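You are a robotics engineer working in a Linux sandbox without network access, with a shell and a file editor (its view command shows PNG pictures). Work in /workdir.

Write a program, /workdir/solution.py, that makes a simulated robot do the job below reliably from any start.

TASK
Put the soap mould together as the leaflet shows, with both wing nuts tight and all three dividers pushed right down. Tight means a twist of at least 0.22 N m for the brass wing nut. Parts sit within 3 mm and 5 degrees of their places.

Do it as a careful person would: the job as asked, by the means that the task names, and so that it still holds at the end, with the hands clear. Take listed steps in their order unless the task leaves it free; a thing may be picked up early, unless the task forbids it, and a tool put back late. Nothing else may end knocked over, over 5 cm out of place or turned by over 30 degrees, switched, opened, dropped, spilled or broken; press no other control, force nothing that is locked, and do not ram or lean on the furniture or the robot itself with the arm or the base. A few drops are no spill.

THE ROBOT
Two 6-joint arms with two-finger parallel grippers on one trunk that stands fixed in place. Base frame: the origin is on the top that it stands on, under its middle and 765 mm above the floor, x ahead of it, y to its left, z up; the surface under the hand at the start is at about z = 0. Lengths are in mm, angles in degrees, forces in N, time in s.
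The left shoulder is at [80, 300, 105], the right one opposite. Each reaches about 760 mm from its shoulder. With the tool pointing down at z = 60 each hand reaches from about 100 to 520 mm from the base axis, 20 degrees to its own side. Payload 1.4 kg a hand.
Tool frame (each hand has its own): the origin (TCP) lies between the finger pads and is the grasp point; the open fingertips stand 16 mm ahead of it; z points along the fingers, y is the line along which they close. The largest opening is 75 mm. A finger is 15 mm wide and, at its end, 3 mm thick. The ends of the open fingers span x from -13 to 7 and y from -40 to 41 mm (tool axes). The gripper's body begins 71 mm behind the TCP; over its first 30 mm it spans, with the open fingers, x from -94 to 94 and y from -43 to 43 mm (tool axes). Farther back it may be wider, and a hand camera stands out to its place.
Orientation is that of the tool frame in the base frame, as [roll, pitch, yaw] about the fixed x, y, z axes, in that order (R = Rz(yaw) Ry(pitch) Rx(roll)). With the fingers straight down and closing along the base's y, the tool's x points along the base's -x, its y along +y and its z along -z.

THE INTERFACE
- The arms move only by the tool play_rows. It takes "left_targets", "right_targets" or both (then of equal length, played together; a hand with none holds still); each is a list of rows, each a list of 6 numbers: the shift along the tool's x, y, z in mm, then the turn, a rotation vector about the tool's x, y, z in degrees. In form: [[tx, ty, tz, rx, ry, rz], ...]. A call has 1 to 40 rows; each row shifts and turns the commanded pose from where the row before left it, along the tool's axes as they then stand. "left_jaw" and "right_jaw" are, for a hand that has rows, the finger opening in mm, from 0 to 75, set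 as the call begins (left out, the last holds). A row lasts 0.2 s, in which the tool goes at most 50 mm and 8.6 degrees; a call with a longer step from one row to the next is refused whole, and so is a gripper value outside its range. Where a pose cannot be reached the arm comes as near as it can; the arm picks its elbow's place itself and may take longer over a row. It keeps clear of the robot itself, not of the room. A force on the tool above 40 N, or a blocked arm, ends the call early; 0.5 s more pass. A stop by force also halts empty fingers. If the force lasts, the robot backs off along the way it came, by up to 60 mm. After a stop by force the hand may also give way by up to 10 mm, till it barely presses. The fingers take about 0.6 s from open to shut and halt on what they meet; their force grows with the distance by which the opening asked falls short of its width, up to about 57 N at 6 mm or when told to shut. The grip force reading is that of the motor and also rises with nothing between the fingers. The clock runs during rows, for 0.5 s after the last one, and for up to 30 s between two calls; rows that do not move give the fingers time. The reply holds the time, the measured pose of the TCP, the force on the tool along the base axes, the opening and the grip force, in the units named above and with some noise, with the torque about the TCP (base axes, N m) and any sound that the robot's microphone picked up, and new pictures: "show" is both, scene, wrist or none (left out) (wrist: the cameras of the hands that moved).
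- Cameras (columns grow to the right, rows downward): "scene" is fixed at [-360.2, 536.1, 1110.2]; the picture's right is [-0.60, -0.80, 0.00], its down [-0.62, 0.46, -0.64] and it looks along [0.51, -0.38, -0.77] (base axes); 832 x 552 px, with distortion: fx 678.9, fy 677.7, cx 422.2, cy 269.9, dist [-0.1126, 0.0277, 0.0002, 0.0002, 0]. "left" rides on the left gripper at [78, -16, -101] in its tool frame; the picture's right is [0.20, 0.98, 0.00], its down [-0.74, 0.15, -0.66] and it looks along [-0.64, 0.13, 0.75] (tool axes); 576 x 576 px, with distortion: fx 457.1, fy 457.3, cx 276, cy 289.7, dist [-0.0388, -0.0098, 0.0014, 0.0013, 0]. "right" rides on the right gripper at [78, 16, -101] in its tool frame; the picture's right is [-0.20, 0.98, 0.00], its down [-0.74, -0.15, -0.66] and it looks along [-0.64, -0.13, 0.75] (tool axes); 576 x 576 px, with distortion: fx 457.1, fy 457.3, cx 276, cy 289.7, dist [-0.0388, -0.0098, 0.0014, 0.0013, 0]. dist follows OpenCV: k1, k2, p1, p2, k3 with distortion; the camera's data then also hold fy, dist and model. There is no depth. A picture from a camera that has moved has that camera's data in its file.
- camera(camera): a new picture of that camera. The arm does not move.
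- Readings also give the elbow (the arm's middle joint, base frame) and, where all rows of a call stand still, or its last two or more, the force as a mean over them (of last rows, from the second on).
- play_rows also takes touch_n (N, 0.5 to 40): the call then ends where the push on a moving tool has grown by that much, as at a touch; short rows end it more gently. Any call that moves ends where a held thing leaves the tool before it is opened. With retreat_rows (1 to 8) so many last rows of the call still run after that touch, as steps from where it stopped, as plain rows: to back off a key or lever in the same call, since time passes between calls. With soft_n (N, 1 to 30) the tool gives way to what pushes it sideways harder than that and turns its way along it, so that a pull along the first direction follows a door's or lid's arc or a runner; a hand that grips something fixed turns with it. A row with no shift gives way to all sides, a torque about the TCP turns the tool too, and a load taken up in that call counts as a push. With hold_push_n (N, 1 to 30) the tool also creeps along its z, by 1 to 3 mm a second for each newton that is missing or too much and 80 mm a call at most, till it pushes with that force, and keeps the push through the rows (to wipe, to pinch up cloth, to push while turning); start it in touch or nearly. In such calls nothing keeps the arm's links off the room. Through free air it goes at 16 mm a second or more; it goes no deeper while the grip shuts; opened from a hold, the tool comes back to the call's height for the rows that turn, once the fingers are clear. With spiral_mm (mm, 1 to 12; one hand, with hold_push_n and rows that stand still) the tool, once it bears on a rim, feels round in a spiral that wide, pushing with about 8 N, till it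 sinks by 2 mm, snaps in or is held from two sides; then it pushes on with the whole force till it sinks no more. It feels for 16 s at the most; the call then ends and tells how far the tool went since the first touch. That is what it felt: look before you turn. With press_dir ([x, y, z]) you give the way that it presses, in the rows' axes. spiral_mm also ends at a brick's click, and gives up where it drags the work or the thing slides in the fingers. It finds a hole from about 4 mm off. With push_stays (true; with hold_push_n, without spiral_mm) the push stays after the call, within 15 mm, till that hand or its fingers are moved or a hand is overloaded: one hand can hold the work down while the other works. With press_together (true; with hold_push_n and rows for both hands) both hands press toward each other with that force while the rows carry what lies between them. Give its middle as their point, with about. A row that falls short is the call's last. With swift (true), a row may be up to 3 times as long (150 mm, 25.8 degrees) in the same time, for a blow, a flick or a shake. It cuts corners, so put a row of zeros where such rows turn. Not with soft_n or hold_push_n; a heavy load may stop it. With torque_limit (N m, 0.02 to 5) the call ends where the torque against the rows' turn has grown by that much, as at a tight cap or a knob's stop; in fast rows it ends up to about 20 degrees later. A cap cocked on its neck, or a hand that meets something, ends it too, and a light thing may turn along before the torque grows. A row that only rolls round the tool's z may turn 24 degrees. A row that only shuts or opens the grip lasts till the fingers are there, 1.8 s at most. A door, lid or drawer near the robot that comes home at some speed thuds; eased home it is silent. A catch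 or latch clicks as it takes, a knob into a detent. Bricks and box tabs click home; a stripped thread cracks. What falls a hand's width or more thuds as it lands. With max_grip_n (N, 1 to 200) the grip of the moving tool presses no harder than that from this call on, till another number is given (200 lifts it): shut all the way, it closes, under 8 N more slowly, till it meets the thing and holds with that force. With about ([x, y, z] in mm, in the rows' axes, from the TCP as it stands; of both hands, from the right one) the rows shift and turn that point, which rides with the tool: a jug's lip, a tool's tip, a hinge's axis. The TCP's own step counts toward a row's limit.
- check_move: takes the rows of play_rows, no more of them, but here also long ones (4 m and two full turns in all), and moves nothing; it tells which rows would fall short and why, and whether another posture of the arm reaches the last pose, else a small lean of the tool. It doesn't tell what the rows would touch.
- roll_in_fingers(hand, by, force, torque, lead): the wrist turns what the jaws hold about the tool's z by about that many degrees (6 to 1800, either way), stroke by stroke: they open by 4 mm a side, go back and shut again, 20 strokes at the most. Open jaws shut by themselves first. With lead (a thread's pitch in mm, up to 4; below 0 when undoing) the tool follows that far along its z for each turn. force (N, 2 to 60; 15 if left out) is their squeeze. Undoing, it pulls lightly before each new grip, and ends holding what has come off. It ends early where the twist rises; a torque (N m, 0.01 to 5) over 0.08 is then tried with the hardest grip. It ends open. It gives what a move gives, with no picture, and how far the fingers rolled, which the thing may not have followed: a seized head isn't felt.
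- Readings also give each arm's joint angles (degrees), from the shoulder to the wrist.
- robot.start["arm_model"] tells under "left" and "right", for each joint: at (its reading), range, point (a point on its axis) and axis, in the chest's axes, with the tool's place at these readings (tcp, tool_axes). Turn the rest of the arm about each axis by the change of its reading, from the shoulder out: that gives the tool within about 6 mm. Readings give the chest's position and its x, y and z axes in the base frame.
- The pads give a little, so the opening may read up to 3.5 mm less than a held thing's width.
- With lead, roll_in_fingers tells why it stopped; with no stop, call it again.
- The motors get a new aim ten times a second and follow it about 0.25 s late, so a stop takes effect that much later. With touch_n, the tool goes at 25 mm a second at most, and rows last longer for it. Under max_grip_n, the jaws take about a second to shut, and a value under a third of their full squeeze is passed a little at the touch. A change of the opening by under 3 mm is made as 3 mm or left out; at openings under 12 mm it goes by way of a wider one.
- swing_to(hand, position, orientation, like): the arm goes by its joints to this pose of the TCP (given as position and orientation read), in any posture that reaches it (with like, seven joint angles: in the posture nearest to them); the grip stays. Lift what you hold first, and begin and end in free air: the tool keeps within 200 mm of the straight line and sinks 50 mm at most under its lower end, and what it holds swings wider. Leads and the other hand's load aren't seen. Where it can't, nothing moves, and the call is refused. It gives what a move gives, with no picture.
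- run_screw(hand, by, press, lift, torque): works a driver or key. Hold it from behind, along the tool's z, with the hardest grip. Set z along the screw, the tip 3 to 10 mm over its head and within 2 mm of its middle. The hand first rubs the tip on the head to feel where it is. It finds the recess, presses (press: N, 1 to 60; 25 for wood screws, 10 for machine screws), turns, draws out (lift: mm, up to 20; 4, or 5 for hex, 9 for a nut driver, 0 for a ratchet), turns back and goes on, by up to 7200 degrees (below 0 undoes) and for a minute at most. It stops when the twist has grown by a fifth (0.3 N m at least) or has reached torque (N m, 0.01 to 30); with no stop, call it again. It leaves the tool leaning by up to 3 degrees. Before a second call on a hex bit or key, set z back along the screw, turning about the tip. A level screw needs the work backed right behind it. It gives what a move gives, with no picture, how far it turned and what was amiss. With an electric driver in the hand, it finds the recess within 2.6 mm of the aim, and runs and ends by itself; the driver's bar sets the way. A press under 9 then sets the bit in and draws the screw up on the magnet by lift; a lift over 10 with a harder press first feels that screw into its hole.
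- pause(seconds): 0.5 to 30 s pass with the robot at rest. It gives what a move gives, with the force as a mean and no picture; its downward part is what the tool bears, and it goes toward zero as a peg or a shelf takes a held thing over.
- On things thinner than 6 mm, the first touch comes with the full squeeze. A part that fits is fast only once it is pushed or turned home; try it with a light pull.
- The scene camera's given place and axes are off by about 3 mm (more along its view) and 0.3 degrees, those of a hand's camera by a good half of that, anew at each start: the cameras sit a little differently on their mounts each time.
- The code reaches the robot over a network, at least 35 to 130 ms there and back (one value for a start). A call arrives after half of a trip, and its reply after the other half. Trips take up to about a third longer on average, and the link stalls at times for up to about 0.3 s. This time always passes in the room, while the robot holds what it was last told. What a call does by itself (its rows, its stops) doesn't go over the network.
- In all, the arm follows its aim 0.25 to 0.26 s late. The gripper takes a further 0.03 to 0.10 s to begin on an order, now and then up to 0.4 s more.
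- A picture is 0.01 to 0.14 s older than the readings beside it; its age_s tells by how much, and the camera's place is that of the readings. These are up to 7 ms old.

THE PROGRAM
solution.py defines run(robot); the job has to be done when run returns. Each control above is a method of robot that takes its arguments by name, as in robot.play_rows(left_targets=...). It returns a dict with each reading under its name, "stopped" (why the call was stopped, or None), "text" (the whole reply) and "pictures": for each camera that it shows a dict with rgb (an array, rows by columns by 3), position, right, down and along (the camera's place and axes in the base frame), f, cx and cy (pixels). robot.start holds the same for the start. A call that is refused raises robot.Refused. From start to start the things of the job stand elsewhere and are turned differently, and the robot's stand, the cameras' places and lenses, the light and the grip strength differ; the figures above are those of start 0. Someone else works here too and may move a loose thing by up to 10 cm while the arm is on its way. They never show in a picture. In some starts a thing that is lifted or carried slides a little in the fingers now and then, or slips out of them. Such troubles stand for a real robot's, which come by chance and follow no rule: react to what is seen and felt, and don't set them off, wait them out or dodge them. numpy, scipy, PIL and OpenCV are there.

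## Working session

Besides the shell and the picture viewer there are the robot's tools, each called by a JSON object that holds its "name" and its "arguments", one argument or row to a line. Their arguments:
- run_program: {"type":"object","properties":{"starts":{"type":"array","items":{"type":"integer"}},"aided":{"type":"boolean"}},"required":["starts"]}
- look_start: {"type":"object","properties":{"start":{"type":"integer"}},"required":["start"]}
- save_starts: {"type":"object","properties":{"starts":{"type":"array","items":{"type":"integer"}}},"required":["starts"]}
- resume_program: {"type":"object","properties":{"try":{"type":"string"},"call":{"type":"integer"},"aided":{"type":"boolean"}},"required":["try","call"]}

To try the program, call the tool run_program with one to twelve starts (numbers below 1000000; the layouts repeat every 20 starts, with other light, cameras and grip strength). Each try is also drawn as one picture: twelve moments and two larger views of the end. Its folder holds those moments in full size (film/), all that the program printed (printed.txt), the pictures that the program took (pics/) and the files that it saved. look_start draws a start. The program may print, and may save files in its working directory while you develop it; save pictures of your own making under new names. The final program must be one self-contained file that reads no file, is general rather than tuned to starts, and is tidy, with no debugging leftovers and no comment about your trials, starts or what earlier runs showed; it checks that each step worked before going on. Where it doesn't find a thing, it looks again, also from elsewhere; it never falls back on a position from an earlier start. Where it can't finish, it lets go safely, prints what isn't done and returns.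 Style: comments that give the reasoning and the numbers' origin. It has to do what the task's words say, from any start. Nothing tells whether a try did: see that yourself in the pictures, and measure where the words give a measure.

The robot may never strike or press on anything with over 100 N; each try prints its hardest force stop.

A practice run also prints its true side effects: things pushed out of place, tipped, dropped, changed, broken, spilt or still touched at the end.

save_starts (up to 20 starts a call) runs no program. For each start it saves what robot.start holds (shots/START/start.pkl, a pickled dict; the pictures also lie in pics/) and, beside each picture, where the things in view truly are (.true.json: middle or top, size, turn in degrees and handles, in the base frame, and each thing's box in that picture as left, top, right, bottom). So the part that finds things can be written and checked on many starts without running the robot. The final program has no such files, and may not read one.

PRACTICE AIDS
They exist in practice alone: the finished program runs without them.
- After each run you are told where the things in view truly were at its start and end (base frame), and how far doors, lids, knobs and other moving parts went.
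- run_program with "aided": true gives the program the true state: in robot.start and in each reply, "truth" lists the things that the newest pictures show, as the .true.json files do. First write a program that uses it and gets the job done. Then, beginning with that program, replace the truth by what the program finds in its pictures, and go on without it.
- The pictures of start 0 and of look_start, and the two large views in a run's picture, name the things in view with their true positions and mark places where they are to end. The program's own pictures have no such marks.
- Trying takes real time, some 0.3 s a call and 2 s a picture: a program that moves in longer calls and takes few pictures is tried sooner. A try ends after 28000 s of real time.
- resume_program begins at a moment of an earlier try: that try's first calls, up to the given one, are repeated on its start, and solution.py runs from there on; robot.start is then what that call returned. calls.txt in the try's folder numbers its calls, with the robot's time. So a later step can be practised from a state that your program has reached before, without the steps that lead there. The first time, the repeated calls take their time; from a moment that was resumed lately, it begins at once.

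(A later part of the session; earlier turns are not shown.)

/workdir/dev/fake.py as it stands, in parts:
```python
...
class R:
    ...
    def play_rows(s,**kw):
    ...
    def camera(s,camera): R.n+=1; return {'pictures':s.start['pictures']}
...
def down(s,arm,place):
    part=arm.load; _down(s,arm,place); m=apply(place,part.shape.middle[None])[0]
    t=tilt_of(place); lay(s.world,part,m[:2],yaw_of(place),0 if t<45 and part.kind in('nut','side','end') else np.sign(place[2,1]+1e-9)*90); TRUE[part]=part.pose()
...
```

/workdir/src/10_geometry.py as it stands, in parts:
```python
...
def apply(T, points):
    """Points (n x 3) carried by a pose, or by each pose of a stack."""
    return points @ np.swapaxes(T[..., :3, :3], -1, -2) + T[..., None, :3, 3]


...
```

```bash
cd /workdir; cat src/60_arm.py
```

```text
# ----------------------------------------------------------------------------
# Moving without touching anything
# ----------------------------------------------------------------------------

class Trouble(Exception):
    """A step didn't work out. The job looks again and retries, or gives up."""


class NoWay(Trouble):
    """A move was found to be impossible before it began."""


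class Terrain:
    """A map of the heights of the known things. The hands always come from above, so it is enough."""

    CORNER, CELLS = np.array([-260.0, -760.0]), (1040, 1520)      # cells of 1 mm

    def __init__(self, bodies):
        pieces = [apply(b.pose(), p) for b in bodies for p in b.shape.pieces] + MAST[:1] + FOOT_PLATES
        self.heights = np.zeros(self.CELLS, np.float32)
        for piece in sorted(pieces, key=lambda p: p[:, 2].max()):
            outline = cv2.convexHull(np.rint((piece[:, :2] - self.CORNER)[:, ::-1] * 16).astype(np.int32))
            cv2.fillConvexPoly(self.heights, outline, float(piece[:, 2].max()), shift=4)
        self.widened = {0: self.heights}

    def under(self, points, margin=0):
        """The greatest height within margin of each point."""
        if margin not in self.widened:
            self.widened[margin] = cv2.dilate(self.heights, np.ones((2 * margin + 1,) * 2, np.uint8))
        cells = np.fmin(np.fmax(points[..., :2] - self.CORNER + 0.5, 0), np.array(self.CELLS) - 1)
        i, j = np.moveaxis(cells.astype(int), -1, 0)
        return self.widened[margin][i, j]

    def hits(self, points, margin, above=None):
        return (points[..., 2] < self.under(points, margin) + (margin if above is None else above)).any(-1)


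def outline_points(pieces, step):
    """Corners of the pieces, and points along their edges."""
    ends = np.array([e[:2] for p in pieces for e in hull_edges(ConvexHull(p))])
    points = [np.linspace(a, b, int(norm(b - a) / step) + 2) for a, b in ends]
    return np.unique(np.vstack(points).round(1), axis=0)


# The pads' front edge stands at x = 7, says the brief: a little ahead of the finger that the camera sees.
FINGER_POINTS = np.vstack([outline_points(FINGER[:3], 7), outline_points(FINGER[3:], 22), box([7], (0.3, 3), (16, 8, 0))])
PALM_POINTS = np.vstack([box(np.linspace(-94, 8, 6), np.linspace(-45, 45, 5), [-69]), outline_points(PALM[1:], 60)])
CAMERA_POINTS = {side: outline_points(camera_pieces(side), 25) for side in (1, -1)}


def hand_points(side, opening):
    finger = FINGER_POINTS + (0, opening / 2, 0)
    return np.vstack([finger, finger * (1, -1, 1), PALM_POINTS, CAMERA_POINTS[side]])


def hand_balls(side, tool, opening, load=()):
    """Balls that cover a hand, its camera, and the points of what it holds (tool axes)."""
    y = opening / 2 + 8
    balls = [(-44, 0, -170, 45), (-44, 0, -115, 42), (85, -16 * side, -110, 33), (30, 0, -123, 25)]
    balls += [(x, s * (y + dy), z, r) for s in (-1, 1)
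              for x, dy, z, r in ((-4, -5, 3, 17), (-18, 0, -26, 28), (-15, 6, -65, 30), (-65, 6, -68, 33))]
    balls = np.array(balls + [(*point, 12) for point in load])
    return apply(tool, balls[:, :3]), balls[:, 3]


def gap_between(these, those):
    (a, radii), (b, others) = these, those
    squares = (a * a).sum(-1)[..., None] + (b * b).sum(-1)[..., None, :] - 2 * a @ np.swapaxes(b, -1, -2)
    return (np.sqrt(np.abs(squares)) - radii[:, None] - others).min((-1, -2))


MAST_BALLS = (np.vstack([np.linspace((0, 0, 60), (-162, 0, 545), 12), [(-125, 0, 625)]]), np.r_[48, [32] * 11, 115])


class Arm:
    """Moves one arm. All poses given to it are true ones; it turns them into the robot's own readings."""

    PARKED = np.array([-5.0, 2, 78, 75, 90, 0])     # high over its own board, with the hand drawn in
    NOTHING = np.array([[0, 0, -60.0]])             # a point between the fingers stands for no load

    def __init__(self, robot, world, name):
        self.robot, self.world, self.name = robot, world, name
        self.limb, self.side = world.limbs[name], world.limbs[name].side
        self.other = None
        self.aim = self.limb.read       # where the present command would bring the free arm to rest, as read
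        self.jaw = self.limb.opening
        self.load, self.grip = None, 0.0    # what it holds, and the opening at which it took that
        self.imagined = None
        self.refused = np.zeros((0, 6))     # postures that it lately didn't get to
        self.barred = np.zeros((0, 6))      # postures that the robot never allows
        self.random = np.random.default_rng(1)

    def pose(self):
        return self.limb.tool.pose()

    def play(self, aims, jaw=None, lag=30, **options):
        """Plays rows through these poses (as read), and tells why it was stopped, if it was.

        lag is how far (mm) the soft arm may stay behind without anything being amiss.
        """
        if jaw is not None and jaw != self.jaw:
            self.jaw = options[self.name + "_jaw"] = float(np.clip(jaw, 0, 75))
        if apart(self.aim, aims[0])[1] > 8.4:       # a row may turn by 8.6 degrees at most
            aims = [between(self.aim, aims[0], 0.5), *aims]
        aims = np.array(aims)
        for i in range(0, len(aims), 40):
            some = aims[i:i + 40]
            rows = to_vector(inverse(np.concatenate([[self.aim], some[:-1]])) @ some)
            reply = self.robot.play_rows(**{self.name + "_targets": rows.tolist()}, **options)
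            for limb in self.world.limbs.values():
                limb.note(reply)
            lacking = re.findall(r"short by ([\d.]+) mm", str([reply[key] for key in reply if "out of reach" in key]))
            short = not reply["stopped"] and (any(float(mm) > 1 for mm in lacking) or apart(some[-1], self.limb.read)[0] > lag)
            # A call that ends early leaves the command where the tool is.
            self.aim = self.limb.read if reply["stopped"] or short else some[-1]
            self.check_grip()
            self.other.check_grip()
            if short:
                self.refused = np.vstack([self.refused, np.nan_to_num(solve_joints(self.side, some[-1]))])
                raise Trouble(f"the {self.name} arm fell short")
            if reply["stopped"]:
                return reply["stopped"]
        return None

    def move(self, aims, jaw=None, **options):
        """The same where no stop is to be expected."""
        stopped = self.play(aims, jaw, **options)
        if stopped:
            raise Trouble(f"the {self.name} arm was stopped: {stopped}")

    def check_grip(self):
        """The thinnest part holds the fingers 3 mm apart, so they close by more than half of that if it slips out."""
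        part, opening = self.load, self.limb.opening
        if part and opening < self.grip - 1.8:
            if opening > 1.5:
                self.grip, part.known = opening, False
                raise Trouble(f"the {part.kind} twisted in the fingers")
            part.place(None, part.pose(), np.zeros(6))
            part.known, self.load = False, None
            raise Trouble(f"the {part.kind} slipped from the fingers")

    def as_read(self, poses):
        q = self.limb.solve(poses)
        if (joint_margin(q) < -0.5).any():
            raise NoWay(f"the {self.name} arm can't reach there")
        return chain(self.side, q)[-1]

    def steps(self, goal, step=25.0, angle=6.0):
        """Poses on the straight way from the present aim to a true pose."""
        goal = self.as_read(goal)
        distance, turned = apart(self.aim, goal)
        count = int(max(distance / step, turned / angle)) + 1
        return between(self.aim, goal, np.arange(1, count + 1) / count)

    def learn_rest(self):
        """In free air: friction leaves the arm about 1 mm off at random, sag more steadily; take half of it in."""
        distance, turned = apart(self.aim, self.limb.read)
        self.aim = between(self.aim, self.limb.read, 0.5 if distance < 3 and turned < 1 else 0.85)

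    def go(self, goal, within=None, step=15.0):
        """Goes straight to a pose; with `within`, it tries until it is that near (mm) or rests on something."""
        before = self.limb.force[2]
        for _ in range(4 if within else 1):
            self.move(self.steps(goal, step))
            # Friction alone changes the reading by up to 6 N.
            if self.limb.force[2] > max(before, 0) + 8:
                break
            self.learn_rest()
            distance, turned = apart(goal, self.pose())
            if within is None or (distance < within and turned < within / 2):
                break

    def bear_down(self):
        """Presses straight down, with nearly the 40 N that would end a call, till nothing gives; then it eases off.

        A push fit takes up to 25 N, and the joints' friction adds to the reading. The arm gives 1 mm for 1 to 3 N.
        """
        for _ in range(20):
            height, deeper = self.pose()[2, 3], np.clip((36 - self.limb.force[2]) / 3, 1.5, 7)
            dev("   press", self.pose()[:3, 3], self.limb.force, deeper)  # dev
            if self.play(shift(z=np.linspace(0, -deeper, 4)[1:]) @ self.aim, lag=70) or norm(self.limb.force) > 37:
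                break
            if self.limb.force[2] > 32 and height - self.pose()[2, 3] < 0.4 * deeper:
                break
        dev("   pressed", self.pose()[:3, 3], self.limb.force)  # dev
        self.play(self.steps(shift(z=-2) @ self.pose(), 4))

    def set_jaw(self, opening):
        self.play([self.aim], opening)

    @contextlib.contextmanager
    def holding(self, points):
        """For planning: reckons with these points in the hand (tool axes), or with None as an empty hand."""
        self.imagined = self.NOTHING if points is None else points
        try:
            yield
        finally:
            self.imagined = None

    def load_points(self, count):
        points = self.imagined
        if points is None:
            points = apply(self.load.relative(), self.load.shape.points) if self.load else self.NOTHING
        return points[::len(points) // count + 1]

    def balls(self, q, opening=None):
        """Balls that cover the links, and balls that cover the hand with its load."""
        frames = self.limb.frames(q)
        opening = max(self.limb.opening, self.jaw) if opening is None else opening
        return arm_balls(frames), hand_balls(self.side, frames[-1], opening, self.load_points(24))

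    def own_gap(self, q, opening=None):
        """The room that the hand has from its own arm (but for the last links), and either from the camera's mast."""
        (centres, radii), hand = self.balls(q, opening)
        return np.minimum.reduce([gap_between(hand, (centres[..., :-5, :], radii[:-5])),
                                  gap_between(hand, MAST_BALLS), gap_between((centres, radii), MAST_BALLS)])

    def load_gap(self, q):
        """The same for the thing in the hand, which the robot doesn't know of."""
        frames, points = self.limb.frames(q), self.load_points(24)
        (centres, radii), load = arm_balls(frames), (apply(frames[-1], points), np.full(len(points), 8.0))
        return np.minimum(gap_between(load, (centres[..., :-5, :], radii[:-5])), gap_between(load, MAST_BALLS))

    def link_gap(self, q, terrain):
        """The room under the links; the wrist's motor comes lowest."""
        centres, radii = arm_balls(self.limb.frames(q))
        return np.min([(centres[..., 6:, 2] - share * radii[6:] - terrain.under(centres[..., 6:, :], reach)).min(-1)
                       for share, reach in ((1, 22), (0.7, 45))], 0)

    def shuns(self, q):
        """Whether postures are like one that the robot would not go to."""
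        return (np.abs(q[..., None, :] - np.vstack([self.refused, self.barred])).max(-1) < 7).any(-1)

    def gap_to_other(self, q, posture=None, opening=None):
        """The room between this arm and the other one, as that stands or in a given posture."""
        others = self.other.balls(self.other.limb.joints.q if posture is None else posture)
        return np.minimum.reduce([gap_between(a, b) for a in self.balls(q, opening) for b in others])

    def crowding(self, q, terrain, opening, alone=False):
        """For postures: 0 with ample room, 1 where it gets close to something, 2 where it may touch.

        With `alone`, the other arm is left out, for it can be sent away.
        """
        points = apply(self.limb.frames(q)[-1], np.vstack([hand_points(self.side, opening), self.load_points(250)]))
        gap = np.minimum.reduce([4 + 0.7 * self.own_gap(q, opening), self.load_gap(q), self.link_gap(q, terrain),
                                 self.gap_to_other(q) - 8 + 1000 * alone])
        return np.where(terrain.hits(points, 5) | (gap < 4) | self.shuns(q), 2, terrain.hits(points, 18) | (gap < 20))

    def terrain(self, without=None):
        carried = (self.load, self.other.load, without)
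        return Terrain([b for b in self.world.known() if b not in carried])

    def along(self, corners, step, angle):
        """Postures along straight joint moves through the corners, at most that far apart."""
        path = [corners[0]]
        for a, b in zip(corners, corners[1:]):
            tools = chain(self.side, np.linspace(a, b, 9))[-1]
            distances, angles = apart(tools[:-1], tools[1:])
            count = int(8 * max(distances.max() / step, angles.max() / angle)) + 1
            path += list(np.linspace(a, b, count + 1)[1:])

    def route(self, goal, opening):
        """The shortest of some ways to a posture, with room to spare; the detours lift the hand at either end."""
        start, terrain = self.limb.joints.q, self.terrain()

        def lifted(q, degrees, joints):
            return np.clip(q + degrees * np.array([0, *joints, 0, 0]), LOWER + 3, UPPER - 3)

        # By the shoulder, or by the elbow, which also takes the hand away from the upper arm.
        lifts = [(-1, 0, 1), (-1, 0, 0), (0, -1, 0.5)]
        ways = [[start, goal]]
        ways += [[start, lifted(start, a, joints), lifted(goal, b, joints), goal]
                 for a, b in ((5, 5), (12, 12), (0, 14), (14, 0), (22, 22), (34, 34)) for joints in lifts]
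        plain = len(ways)
        for joints in lifts * 17:
            a, b, c = self.random.uniform(0, 30, 3)
            middle = lifted((start + goal) / 2 + self.random.normal(0, (15, 8, 15, 15, 15, 30)), c + 10, joints)
            ways.append([start, lifted(start + self.random.normal(0, 2, 6), a, joints), middle, lifted(goal, b, joints), goal])
        best, refusals = (np.inf, None), 0
        for number, corners in enumerate(ways):
            path = self.along(corners, 9, 3)
            if len(path) >= best[0] or (number >= plain and best[1] is not None):
                continue
            crowding = self.crowding(path, terrain, opening)
            # It may have to begin in a tight spot, so the first steps are only made costly.
            cost = len(path) + 8 * (crowding ** 2).sum()
            if cost < best[0] and not (crowding[3:] == 2).any():
                if self.objection(path):
                    refusals += 1
                else:
                    best = (cost, corners)
                if refusals > 6:
                    break
        return best[1]

    def objection(self, path):
        """Asks the robot about the way through these postures. Returns why it would fall short, or an empty text."""
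        aims = chain(self.side, path[np.linspace(0, len(path) - 1, min(len(path), 40)).astype(int)])[-1]
        rows = to_vector(inverse(np.concatenate([[self.aim], aims[:-1]])) @ aims)
        return self.robot.check_move(**{self.name + "_targets": rows.tolist()})["text"].partition("fall short")[2]

    def require(self, q):
        """Makes sure that the arm can take a posture at all, and sends the other arm out of the way."""
        if joint_margin(q) < 0:
            raise NoWay(f"the {self.name} arm can't reach there")
        way = np.linspace(self.limb.joints.q, q, 13)[1:]
        if self.gap_to_other(way).min() < 30 and not self.other.load and not np.array_equal(q, self.PARKED):
            with contextlib.suppress(NoWay):
                self.other.park()
        if self.own_gap(q) < 35 and "no clear posture" in self.objection(way):
            self.barred = np.vstack([self.barred, q])
            raise NoWay(f"the {self.name} arm would come too near the robot")

    def travel(self, q, jaw=None):
        """Goes to a posture by a free way."""
        self.require(q)
        opening = self.limb.opening if self.load else max(self.limb.opening, self.jaw if jaw is None else jaw)
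        corners = self.route(q, opening)
        if corners is None and not (self.other.parked() or self.other.load or np.array_equal(q, self.PARKED)):
            self.other.park()
            corners = self.route(q, opening)
        if corners is None:
            self.refused = np.vstack([self.refused, q])
            raise NoWay(f"the {self.name} arm finds no free way")
        # Well under the rows' limits: gentle enough that the soft arm stays on its path.
        self.move(chain(self.side, self.along(corners, 28, 7)[1:])[-1], jaw)
        self.learn_rest()

    def parked(self):
        return np.abs(self.limb.joints.q - self.PARKED).max() < 4

    def park(self):
        if not self.parked():
            self.refused = self.refused[np.abs(self.refused - self.PARKED).max(1) > 7]
            self.travel(self.PARKED)

    def rise_clear(self):
        """Rises until the hand and its load are clear of all things."""
        terrain, points = self.terrain(), np.vstack([hand_points(self.side, self.limb.opening), self.load_points(250)])
        with contextlib.suppress(NoWay):
            for _ in range(5):
                if terrain.hits(apply(self.pose(), points), 8):
                    self.go(shift(z=20) @ self.pose(), step=7)

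    def snap(self, watch=()):
        """Takes a picture with this hand's camera and corrects the estimate by it."""
        self.picture = self.robot.camera(camera=self.name)["pictures"][self.name]
        return self.world.see(self.world.view(self.name, self.picture), watch)

    def viewpoint(self, target, bodies=(), distance=220.0, unlike=(), keep_off=()):
        """A posture from which the camera sees the bodies well, with the target point between the open fingers.

        It differs from the ways of looking in `unlike`, and leaves the other arm room for the postures keep_off.
        """
        yaw, pitch, far = grid(np.arange(-180, 180, 15.0), (-15, 0, 12, 25, 40, 55), distance * np.array([0.85, 1, 1.2, 1.45]))
        turns, mount = turn(Z, yaw) @ turn(Y, -pitch) @ DOWN, self.limb.camera.relative()
        # 12 degrees off the camera's axis, away from the gripper's body.
        ahead = apply(mount, far[:, None] * unit(np.array([0, -0.22, 1])))
        tools = shift(*(target - (turns[:, :3, :3] @ ahead[..., None])[..., 0]).T) @ turns
        q = self.limb.solve(tools)
        good = np.flatnonzero(joint_margin(q) > 4)
        good = good[self.crowding(q[good], self.terrain(), 75, alone=not keep_off and not self.other.load) == 0]
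        for posture in keep_off:
            good = good[self.gap_to_other(q[good], posture, 75) > 25]
        if not len(good):
            return None
        tools, q, far = tools[good], q[good], far[good]
        ways = unit(target - (tools @ mount)[:, :3, 3])
        merit = (distance / np.maximum(far, distance)) ** 1.5 * np.exp(-norm(q - self.limb.joints.q, axis=1) / 500)
        for way in unlike:
            merit *= 1 - 0.9 * np.exp(-(norm(ways - way, axis=1) / 0.5) ** 2)
        if not bodies:
            return q[np.argmax(merit * ways[:, 2] ** 2)]
        best, known, lens = (0, None), self.world.known(), self.limb.lens
        for _ in range(14):
            i = np.argmax(merit)
            camera = tools[i] @ mount
            lens.block(*robot_outline(self.limb, self.other.limb, camera, tools[i], 75))
            c = Contour(lens, camera, bodies, known)
            # What counts is the body that shows least, and then the first one.
            shown = np.bincount(c.owner, c.weights, len(bodies))
            best = max(best, (merit[i] * shown[0] * min(shown.min(), 40), q[i]), key=lambda b: b[0])
            merit = np.where(norm(ways - ways[i], axis=1) < 0.25, 0, merit)
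            if not merit.any():
                break
        return best[1]

    def look_at(self, target, bodies, distance, unlike=(), keep_off=()):
        """Takes a picture from such a viewpoint, watching the first body. Returns the verdicts, or None if it can't."""
        for _ in range(3):
            q = self.viewpoint(target, bodies, distance, unlike, keep_off)
            if q is None:
                break
            try:
                self.travel(q, 75)
            except NoWay:
                dev("  no way to a viewpoint", self.name, q)  # dev
                continue
            return self.snap(bodies[:1])
        return None

    def line_of_sight(self, target):
        return unit(target - self.limb.camera.pose()[:3, 3])
```

```bash
cd /workdir; sed -n 1,60p src/30_shapes.py
```

```text
# ----------------------------------------------------------------------------
# Shapes, as unions of convex pieces. The sizes are measured on the parts by
# fitting their edges in close pictures. Each part's frame has z = 0 at its
# foot, x along its length and y across it.
# ----------------------------------------------------------------------------

def box(xs, ys, zs):
    return np.array(list(itertools.product(xs, ys, zs)), float)


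def both(half, middle=0.0):
    return middle - half, middle + half


def circle(x, y, z, radius, count=20):
    a = np.linspace(0, 2 * np.pi, count + 1)
    return np.c_[x + radius * np.cos(a), y + radius * np.sin(a), z + 0 * a]


def rod(x, y, radius, zs, count=20):
    return np.vstack([circle(x, y, z, radius, count)[:-1] for z in zs])


def comb(length, thickness, height, slots, width, span):
    """A plate with slots of that width, which reach over span in z."""
    ys = both(thickness / 2)
    xs = [-length / 2] + [x for s in slots for x in both(width / 2, s)] + [length / 2]
    spine = (0, span[0]) if span[0] > 0 else (span[1], height)
    return [box(both(length / 2), ys, spine)] + [box(xs[i:i + 2], ys, span) for i in range(0, len(xs), 2)]


def hull_edges(hull):
    """(from, to, normal, normal) for the edges of a convex hull, without its faces' diagonals."""
    for i, neighbours in enumerate(hull.neighbors):
        for j in neighbours[neighbours > i]:
            m, n = hull.equations[[i, j], :3]
            if m @ n < 0.9999:
                a, b = np.intersect1d(hull.simplices[i], hull.simplices[j])
                yield hull.points[a], hull.points[b], m, n


COLOURS = ("wood", "felt", "blue", "white", "brass")


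class Shape:
    """Convex pieces, with points along the edges that a picture can show.

    marks are lines that lie on a face, like the rim of a hole: (points, normal).
    """

    def __init__(self, pieces, marks=(), step=3.0, colour="wood"):
        self.pieces = pieces
        self.corners = np.vstack(pieces)
        self.middle = (self.corners.min(0) + self.corners.max(0)) / 2
        self.radius = norm(self.corners - self.middle, axis=1).max()
        hulls = [ConvexHull(p) for p in pieces]
        faces = [np.unique(h.equations.round(5), axis=0) for h in hulls]
        self.planes = np.vstack(faces)
        self.first_plane = np.cumsum([0] + [len(f) for f in faces[:-1]])
```

```bash
cd /workdir; grep -l roll_in runs/*/calls.txt | head; ls runs | tail -30; ls dev; cat solution.py; cat runs/031*/printed.txt | head -80
```

```text
022_start7
022_start8
022_start9
023_start0
024_start5
025_start5
026_start10
026_start11
026_start12
026_start13
026_start14
026_start15
026_start16
026_start17
026_start18
026_start19
027_start18
028_start18
029_start10
029_start11
029_start13
029_start14
029_start15
029_start16
029_start18
029_start19
029_start7
029_start9
030_start18
031_start18
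a1.py
a2.py
armerr.py
armerr2.py
build.py
bundle.pkl
bundle.py
c1.py
c2.py
calls.py
cams0.pkl
col.py
e1.py
e2.py
e3.py
ed.py
env.py
fake.py
finger.py
hooks.py
j1.py
lg.sh
lib0.py
meas.py
mont.py
nl.sh
noscrew.py
nutfit.py
replay.py
shapefit.py
showb.py
sides.py
sim0.py
sm.sh
t1.py
t2.py
t20.py
t21.py
t22.py
t23.py
t24.py
t3.py
t30.py
t31.py
t32.py
t33.py
t4.py
t5.py
t6.py
t7.py
t8.py
t9.py
t_scene.py
topng.py
vis0.py
x1.py
x2.py
x20.py
x3.py
x30.py
x4.py
x5.py
import numpy as np
from scipy.spatial.transform import Rotation
def run(robot):
    r=robot.start
    h='left' if 40<r['left_opening']<50 else 'right'
    def rot(r): return Rotation.from_euler('xyz',r[h+'_orientation'],degrees=True)
    R0=rot(r); down=R0.inv().apply([0,0,-1.0])
    def truth():
        p=robot.camera(camera=h); t=p['truth']
        n=min([x for x in t if 'nut' in x['name']],key=lambda x:np.linalg.norm(np.subtract(x['centre'],r[h+'_position'])))
        return n['yaw'],[x['yaw'] for x in t if 'base' in x['name']]
    print('start',r[h+'_wrist_torque'],truth())
    for i in range(26):
        r=robot.play_rows(**{h+'_targets':[[0,0,0,*(4.0*down)]]+[[0]*6]*3},about=[-2.5,0,10])
        print(4*(i+1),'%.1f'%np.degrees((rot(r)*R0.inv()).as_rotvec()[2]),r[h+'_wrist_torque'][2],r[h+"_force"],r[h+"_opening"],[r[k] for k in r if "sound" in k or "heard" in k],r["stopped"] or '',*truth())
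start [0.0, -0.14, -0.01] (165.0, [-94.0])
4 -2.2 0.26 [-4.7, -3.6, -0.6] 44.3 []  163.0 [-94.0]
8 -6.2 0.31 [-4.1, -3.5, 0.4] 44.3 []  159.0 [-94.0]
12 -9.9 0.28 [-4.7, -3.3, -0.3] 44.3 []  155.0 [-94.0]
16 -13.7 0.33 [-4.2, -2.9, -0.5] 44.3 []  152.0 [-94.0]
20 -17.6 0.33 [-3.6, -2.5, -1.0] 44.3 []  148.0 [-94.0]
24 -21.0 0.38 [0.9, 1.2, 0.4] 44.3 []  144.0 [-94.0]
28 -24.8 0.41 [1.8, 2.3, 0.8] 44.3 []  141.0 [-94.0]
32 -29.1 0.4 [-3.3, -3.7, 1.0] 44.3 []  139.0 [-94.0]
36 -33.0 0.35 [1.4, 1.8, -0.6] 44.1 []  137.0 [-95.0]
40 -37.8 0.31 [-3.2, -2.7, -1.2] 43.9 []  136.0 [-95.0]
44 -44.2 -0.07 [1.6, 0.9, 0.5] 28.6 [] stopped in row 4 (right hand): the held thing left the tool; the commanded pose is now the measured one 143.0 [-95.0]
48 -47.8 -0.05 [1.5, -2.1, 1.9] 27.9 []  143.0 [-95.0]
52 -52.4 0.03 [5.7, 3.8, 4.3] 4.0 []  -165.0 [-95.0]
56 -55.2 0.17 [4.0, 3.0, 3.5] 4.0 []  -168.0 [-95.0]
60 -59.1 0.13 [6.1, 3.5, 4.8] 4.0 []  -171.0 [-95.0]
64 -63.0 0.13 [5.3, 2.6, 4.1] 4.0 []  -175.0 [-95.0]
68 -66.8 0.18 [4.7, 1.6, 3.6] 4.0 []  -179.0 [-95.0]
72 -70.6 0.21 [7.2, 2.0, 5.7] 4.0 []  177.0 [-95.0]
76 -74.4 0.19 [7.0, 1.7, 5.0] 4.0 []  174.0 [-95.0]
80 -78.5 0.2 [5.6, 1.6, 4.8] 4.0 []  170.0 [-95.0]
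84 -82.0 0.27 [0.8, -3.9, 0.6] 4.0 []  166.0 [-95.0]
88 -85.9 0.27 [-0.3, -2.2, 0.3] 4.0 []  163.0 [-95.0]
92 -89.9 0.32 [6.3, 0.3, 4.9] 4.0 []  159.0 [-95.0]
96 -93.6 0.35 [5.5, -1.5, 4.4] 4.2 []  155.0 [-95.0]
100 -97.4 0.32 [6.0, -1.1, 4.5] 4.2 []  152.0 [-95.0]
104 -101.3 0.51 [2.9, -7.7, 1.7] 4.2 []  148.0 [-95.0]
```

```bash
cd /workdir; ls runs/031_start18 runs/029_start18 | head -30; cat > solution.py <<'E'
import numpy as np
from scipy.spatial.transform import Rotation
def run(robot):
    r=robot.start
    h='left' if 40<r['left_opening']<50 else 'right'
    def rot(r): return Rotation.from_euler('xyz',r[h+'_orientation'],degrees=True)
    R0=rot(r); down=R0.inv().apply([0,0,-1.0]); print(down.round(2))
    def truth():
        p=robot.camera(camera=h); t=p['truth']
        n=min([x for x in t if 'nut' in x['name']],key=lambda x:np.linalg.norm(np.subtract(x['centre'],r[h+'_position'])))
        return n['yaw'],[x['yaw'] for x in t if 'base' in x['name']]
    print('start',r[h+'_wrist_torque'],truth())
    for tq in (0.15,0.22,0.28,0.35):
        r=robot.roll_in_fingers(hand=h,by=90,force=50,torque=tq,lead=1.25)
        print(tq,'%.1f'%np.degrees((rot(r)*R0.inv()).as_rotvec()[2]),r[h+'_wrist_torque'][2],r[h+"_opening"],r["stopped"] or '',*truth())
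        print([l for l in r['text'].split('\n') if not l.startswith(('left_','right_','chest','truth'))][:4] if len(r['text'])<3000 else [l[:250] for l in r['text'].split('\n') if 'roll' in l or 'twist' in l])
E
```

```text
runs/029_start18:
calls.txt
film
film.png
log.txt
o0000_left.jpg
o0000_right.jpg
o0000_scene.jpg
o0008_left.jpg
o0009_right.jpg
o0009_scene.jpg
o0013_left.jpg
o0017_left.jpg
o0020_right.jpg
o0024_right.jpg
o0030_right.jpg
o0035_right.jpg
o0042_right.jpg
o0046_right.jpg
o0050_left.jpg
o0052_left.jpg
o0056_left.jpg
o0061_left.jpg
o0067_right.jpg
o0070_right.jpg
o0074_left.jpg
o0075_right.jpg
o0082_left.jpg
o0084_left.jpg
o0089_left.jpg
```

{"name": "resume_program", "arguments": {
  "try": "029_start18",
  "call": 396,
  "aided": true
}}

```text
start 18: the program ran to its end; ended at 587 s after 9 calls; force stops 0; side effects: none; picture: runs/032_start18/film.png
truly, at the start (base frame, mm): soap mould base middle [305.0, 80.0, 46.0], turned -97.0 degrees; soap mould side middle [375.0, 424.0, 38.0], turned -7.0 degrees; soap mould end middle [349.0, -145.0, 36.0], turned -97.0 degrees; short soap divider middle [233.0, -272.0, 42.0], turned -7.0 degrees; soap mould side middle [367.0, 355.0, 38.0], turned -7.0 degrees; soap mould end middle [340.0, -215.0, 36.0], turned -97.0 degrees; short soap divider middle [357.0, -287.0, 42.0], turned -7.0 degrees; long soap divider middle [359.0, 285.0, 42.0], turned -7.0 degrees; brass wing nut middle [160.0, -108.0, 9.0], turned -96.0 degrees; brass wing nut middle [233.0, -166.0, 17.0], turned 101.0 degrees; left soap mould parts board middle [367.0, 355.0, 12.0], turned -97.0 degrees; right soap mould parts board middle [302.0, -202.0, 12.0], turned -97.0 degrees; soap mould leaflet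 middle [573.0, 48.0, 133.0], turned -96.0 degrees
truly, at the end (base frame, mm): soap mould base middle [310.0, 76.0, 46.0], turned -94.0 degrees; soap mould side middle [361.0, 72.0, 47.0], turned -94.0 degrees; soap mould end middle [318.0, 188.0, 49.0], turned 86.0 degrees; short soap divider middle [233.0, -272.0, 42.0], turned -7.0 degrees; soap mould side middle [260.0, 79.0, 47.0], turned -94.0 degrees; soap mould end middle [303.0, -36.0, 48.0], turned -94.0 degrees; short soap divider middle [357.0, -287.0, 42.0], turned -7.0 degrees; long soap divider middle [359.0, 285.0, 42.0], turned -7.0 degrees; brass wing nut middle [302.0, -45.0, 87.0], turned 149.0 degrees; brass wing nut middle [233.0, -166.0, 17.0], turned 101.0 degrees; right soap mould parts board middle [302.0, -202.0, 12.0], turned -97.0 degrees; left soap mould parts board middle [367.0, 355.0, 12.0], turned -97.0 degrees; soap mould leaflet middle [573.0, 48.0, 133.0], turned -96.0 degrees
[0.02 0.01 1.  ]
start [0.0, -0.14, -0.01] (165.0, [-94.0])
0.15 -2.2 -0.04 67.4 the twist at the wrist rose to the torque asked for 161.0 [-94.0]
['time_s: 542.5', 'fingers rolled: 0.0', 'strokes: 2', 'stopped: the twist at the wrist rose to the torque asked for']
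0.22 -5.2 -0.01 67.6 the twist at the wrist rose to the torque asked for 157.0 [-94.0]
['time_s: 555.6', 'fingers rolled: 0.0', 'strokes: 2', 'stopped: the twist at the wrist rose to the torque asked for']
0.28 -8.1 -0.02 74.5 the twist at the wrist rose to the torque asked for 153.0 [-94.0]
['time_s: 573.2', 'fingers rolled: 0.0', 'strokes: 2', 'stopped: the twist at the wrist rose to the torque asked for']
0.35 -11.7 -0.02 67.6 the twist at the wrist rose to the torque asked for 149.0 [-94.0]
['time_s: 586.7', 'fingers rolled: 0.0', 'strokes: 2', 'stopped: the twist at the wrist rose to the torque asked for']
```

```bash
cd /workdir; grep -n "def pinch" -A6 src/70_grasps.py; grep -n "WING_TIP\|NUT_BITES\|PITCH" src/[0-7]*.py | head; cat > solution.py <<'E'
import numpy as np
from scipy.spatial.transform import Rotation
def run(robot):
    r=robot.start
    h='left' if 40<r['left_opening']<50 else 'right'
    def rot(r): return Rotation.from_euler('xyz',r[h+'_orientation'],degrees=True)
    R0=rot(r); down=R0.inv().apply([0,0,-1.0]); print(r[h+'_joint angles'], r[h+'_position'])
    def truth():
        p=robot.camera(camera=h); t=p['truth']
        n=min([x for x in t if 'nut' in x['name']],key=lambda x:np.linalg.norm(np.subtract(x['centre'],r[h+'_position'])))
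        return n['yaw'],[(x['yaw'],x['centre'][:2]) for x in t if 'base' in x['name']]
    def play(rows,**k): return robot.play_rows(**{h+'_targets':rows},**k)
    def tr(a): return [0,0,0,*(a*down)]
    S=[[0]*6]
    play(S*4+[tr(-8)]*10,about=[-2.5,0,10],**{h+'_jaw':66})
    play([[2.5,0,-1,0,0,0]]+[tr(-8)]*3,about=[-5,0,10])
    A=[-5,0,10]
    out=[]
    for i in range(16):
        r=play([tr(4)]*2+S*3,about=A)
        out.append((round(np.degrees((rot(r)*R0.inv()).as_rotvec()[2])),r[h+'_wrist_torque'][2]))
    print('dry',out)
    r=play([tr(-8)]*14+S,about=A)
    r=play(S*4,**{h+'_jaw':20})
    r=play([tr(4)]*6,about=A)
    for i in range(22):
        r=play([tr(5)]+S*3,about=A)
        print('%.1f'%np.degrees((rot(r)*R0.inv()).as_rotvec()[2]),r[h+'_wrist_torque'][2],r[h+"_force"],r[h+"_opening"],r[h+'_grip_force'],[r[k] for k in r if "sound" in k or "heard" in k],r["stopped"] or '',*truth())
E
```

```text
24:def pinch(x, z):
25-    """From a point between the pads (tool axes) to the tool, when it points down."""
26-    return DOWN @ shift(-x, 0, -z)
27-
28-
29-def face_grasps(kind, thickness, height, offsets, depths):
30-    """By a plate's two faces, from its upper edge; the hand may lean in the plate's plane to gain reach."""
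src/30_shapes.py:123:WING_TIP = (22.7, 15.7)         # radius and height of a wing's outermost point
src/30_shapes.py:124:NUT_BITES, PITCH = 7.3, 1.25    # a nut slides down the stud to that far over the lug; the thread is M8
src/30_shapes.py:149:    wing = ((7.9, 4), (19.5, 8.5), WING_TIP, (20, 22.5), (12, 21.8), (7.9, 13))
src/70_grasps.py:69:    poses = shift(z=WING_TIP[1]) @ turn(X, lean) @ turn(Z, flip) @ pinch(pads[i, 0], pads[i, 1])
src/70_grasps.py:70:    return Grasps(2 * WING_TIP[0], poses, pads[i, 2] + np.minimum(np.abs(lean) / 40, 1), "nut")
src/70_grasps.py:116:ENTRY = {"side": 4.0, "end": 56.0, "long": 56.0, "short": 68.0, "nut": STUD_TOP - WALL_TOP - NUT_BITES}
src/70_grasps.py:411:            "nut": [shift(s * STUD_X, 0, WALL_TOP + NUT_BITES) @ turn(Z, np.arange(0, 360, 20.0)) for s in (-1, 1)],
```

{"name": "resume_program", "arguments": {
  "try": "029_start18",
  "call": 396,
  "aided": true
}}

```text
start 18: the program ran to its end; ended at 598 s after 65 calls; force stops 0; side effects: mould nut is still touched; picture: runs/033_start18/film.png
truly, at the start (base frame, mm): soap mould base middle [305.0, 80.0, 46.0], turned -97.0 degrees; soap mould side middle [375.0, 424.0, 38.0], turned -7.0 degrees; soap mould end middle [349.0, -145.0, 36.0], turned -97.0 degrees; short soap divider middle [233.0, -272.0, 42.0], turned -7.0 degrees; soap mould side middle [367.0, 355.0, 38.0], turned -7.0 degrees; soap mould end middle [340.0, -215.0, 36.0], turned -97.0 degrees; short soap divider middle [357.0, -287.0, 42.0], turned -7.0 degrees; long soap divider middle [359.0, 285.0, 42.0], turned -7.0 degrees; brass wing nut middle [160.0, -108.0, 9.0], turned -96.0 degrees; brass wing nut middle [233.0, -166.0, 17.0], turned 101.0 degrees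; left soap mould parts board middle [367.0, 355.0, 12.0], turned -97.0 degrees; right soap mould parts board middle [302.0, -202.0, 12.0], turned -97.0 degrees; soap mould leaflet middle [573.0, 48.0, 133.0], turned -96.0 degrees
truly, at the end (base frame, mm): soap mould base middle [309.0, 77.0, 46.0], turned -95.0 degrees; soap mould side middle [359.0, 72.0, 48.0], turned -95.0 degrees; soap mould end middle [318.0, 188.0, 50.0], turned 85.0 degrees; short soap divider middle [233.0, -272.0, 42.0], turned -7.0 degrees; soap mould side middle [258.0, 80.0, 48.0], turned -95.0 degrees; soap mould end middle [299.0, -36.0, 48.0], turned -95.0 degrees; short soap divider middle [357.0, -287.0, 42.0], turned -7.0 degrees; long soap divider middle [359.0, 285.0, 42.0], turned -7.0 degrees; brass wing nut middle [298.0, -45.0, 87.0], turned 70.0 degrees; brass wing nut middle [233.0, -166.0, 17.0], turned 101.0 degrees; right soap mould parts board middle [302.0, -202.0, 12.0], turned -97.0 degrees; left soap mould parts board middle [367.0, 355.0, 12.0], turned -97.0 degrees; soap mould leaflet middle [573.0, 48.0, 133.0], turned -96.0 degrees
[49.3, 25.3, 0.0, 78.5, 74.9, 90.3, -19.5] [299.7, -45.6, 102.7]
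dry [(93, 0.0), (85, 0.02), (77, 0.02), (69, 0.04), (61, 0.0), (53, 0.04), (45, 0.04), (37, 0.04), (29, 0.0), (21, 0.02), (13, 0.0), (5, 0.03), (-3, 0.01), (-11, 0.03), (-19, 0.06), (-27, 0.05)]
58.0 0.29 [-2.5, -4.3, 0.2] 20.8 6.5 []  161.0 [(-95.0, [309.0, 77.0])]
53.2 0.27 [4.0, 3.8, 2.8] 21.0 7.1 []  157.0 [(-95.0, [309.0, 77.0])]
48.2 0.33 [2.8, 2.2, 2.6] 21.0 8.3 []  152.0 [(-95.0, [309.0, 77.0])]
43.6 0.35 [3.6, 3.7, 2.8] 21.4 9.9 []  149.0 [(-95.0, [309.0, 77.0])]
39.1 0.4 [3.1, 2.0, 2.5] 21.6 11.3 []  145.0 [(-95.0, [309.0, 77.0])]
34.4 0.48 [-1.7, -3.5, -0.3] 21.8 11.8 []  140.0 [(-95.0, [309.0, 77.0])]
29.4 0.48 [-2.6, -3.8, 0.4] 21.8 13.0 []  136.0 [(-95.0, [309.0, 77.0])]
24.8 0.56 [0.8, 0.3, 3.1] 22.3 13.8 []  132.0 [(-95.0, [309.0, 77.0])]
19.8 0.53 [-2.3, -3.2, -0.2] 22.3 14.9 []  127.0 [(-95.0, [309.0, 77.0])]
15.0 0.58 [-2.1, -3.3, 0.3] 22.5 15.6 []  122.0 [(-95.0, [309.0, 77.0])]
10.1 0.62 [1.4, 1.8, 4.9] 22.9 16.5 []  118.0 [(-95.0, [309.0, 77.0])]
5.1 0.59 [-3.2, -2.9, 0.8] 22.3 18.9 []  113.0 [(-95.0, [309.0, 77.0])]
0.6 0.67 [3.1, 3.0, 6.1] 22.3 18.6 []  109.0 [(-95.0, [309.0, 77.0])]
-4.1 0.82 [-4.5, -4.3, -0.5] 22.5 19.5 []  105.0 [(-95.0, [309.0, 77.0])]
-9.0 0.75 [0.4, 0.0, 5.0] 22.5 20.6 []  100.0 [(-95.0, [309.0, 77.0])]
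-13.9 0.76 [1.3, 2.5, 5.6] 22.7 21.3 []  96.0 [(-95.0, [309.0, 77.0])]
-18.5 0.79 [-1.4, -2.7, 3.2] 22.9 22.2 []  92.0 [(-95.0, [309.0, 77.0])]
-23.4 0.88 [-1.1, -1.7, 4.2] 22.9 22.8 []  87.0 [(-95.0, [309.0, 77.0])]
-28.1 0.96 [-2.6, -3.5, 3.9] 23.1 23.2 []  83.0 [(-95.0, [309.0, 77.0])]
-32.9 0.94 [-4.4, -4.3, 2.0] 23.1 24.3 []  79.0 [(-95.0, [309.0, 77.0])]
-37.5 0.96 [-1.3, -1.5, 4.7] 23.1 24.7 []  74.0 [(-95.0, [309.0, 77.0])]
-42.4 1.01 [2.1, 0.9, 7.2] 23.1 24.3 []  70.0 [(-95.0, [309.0, 77.0])]
```

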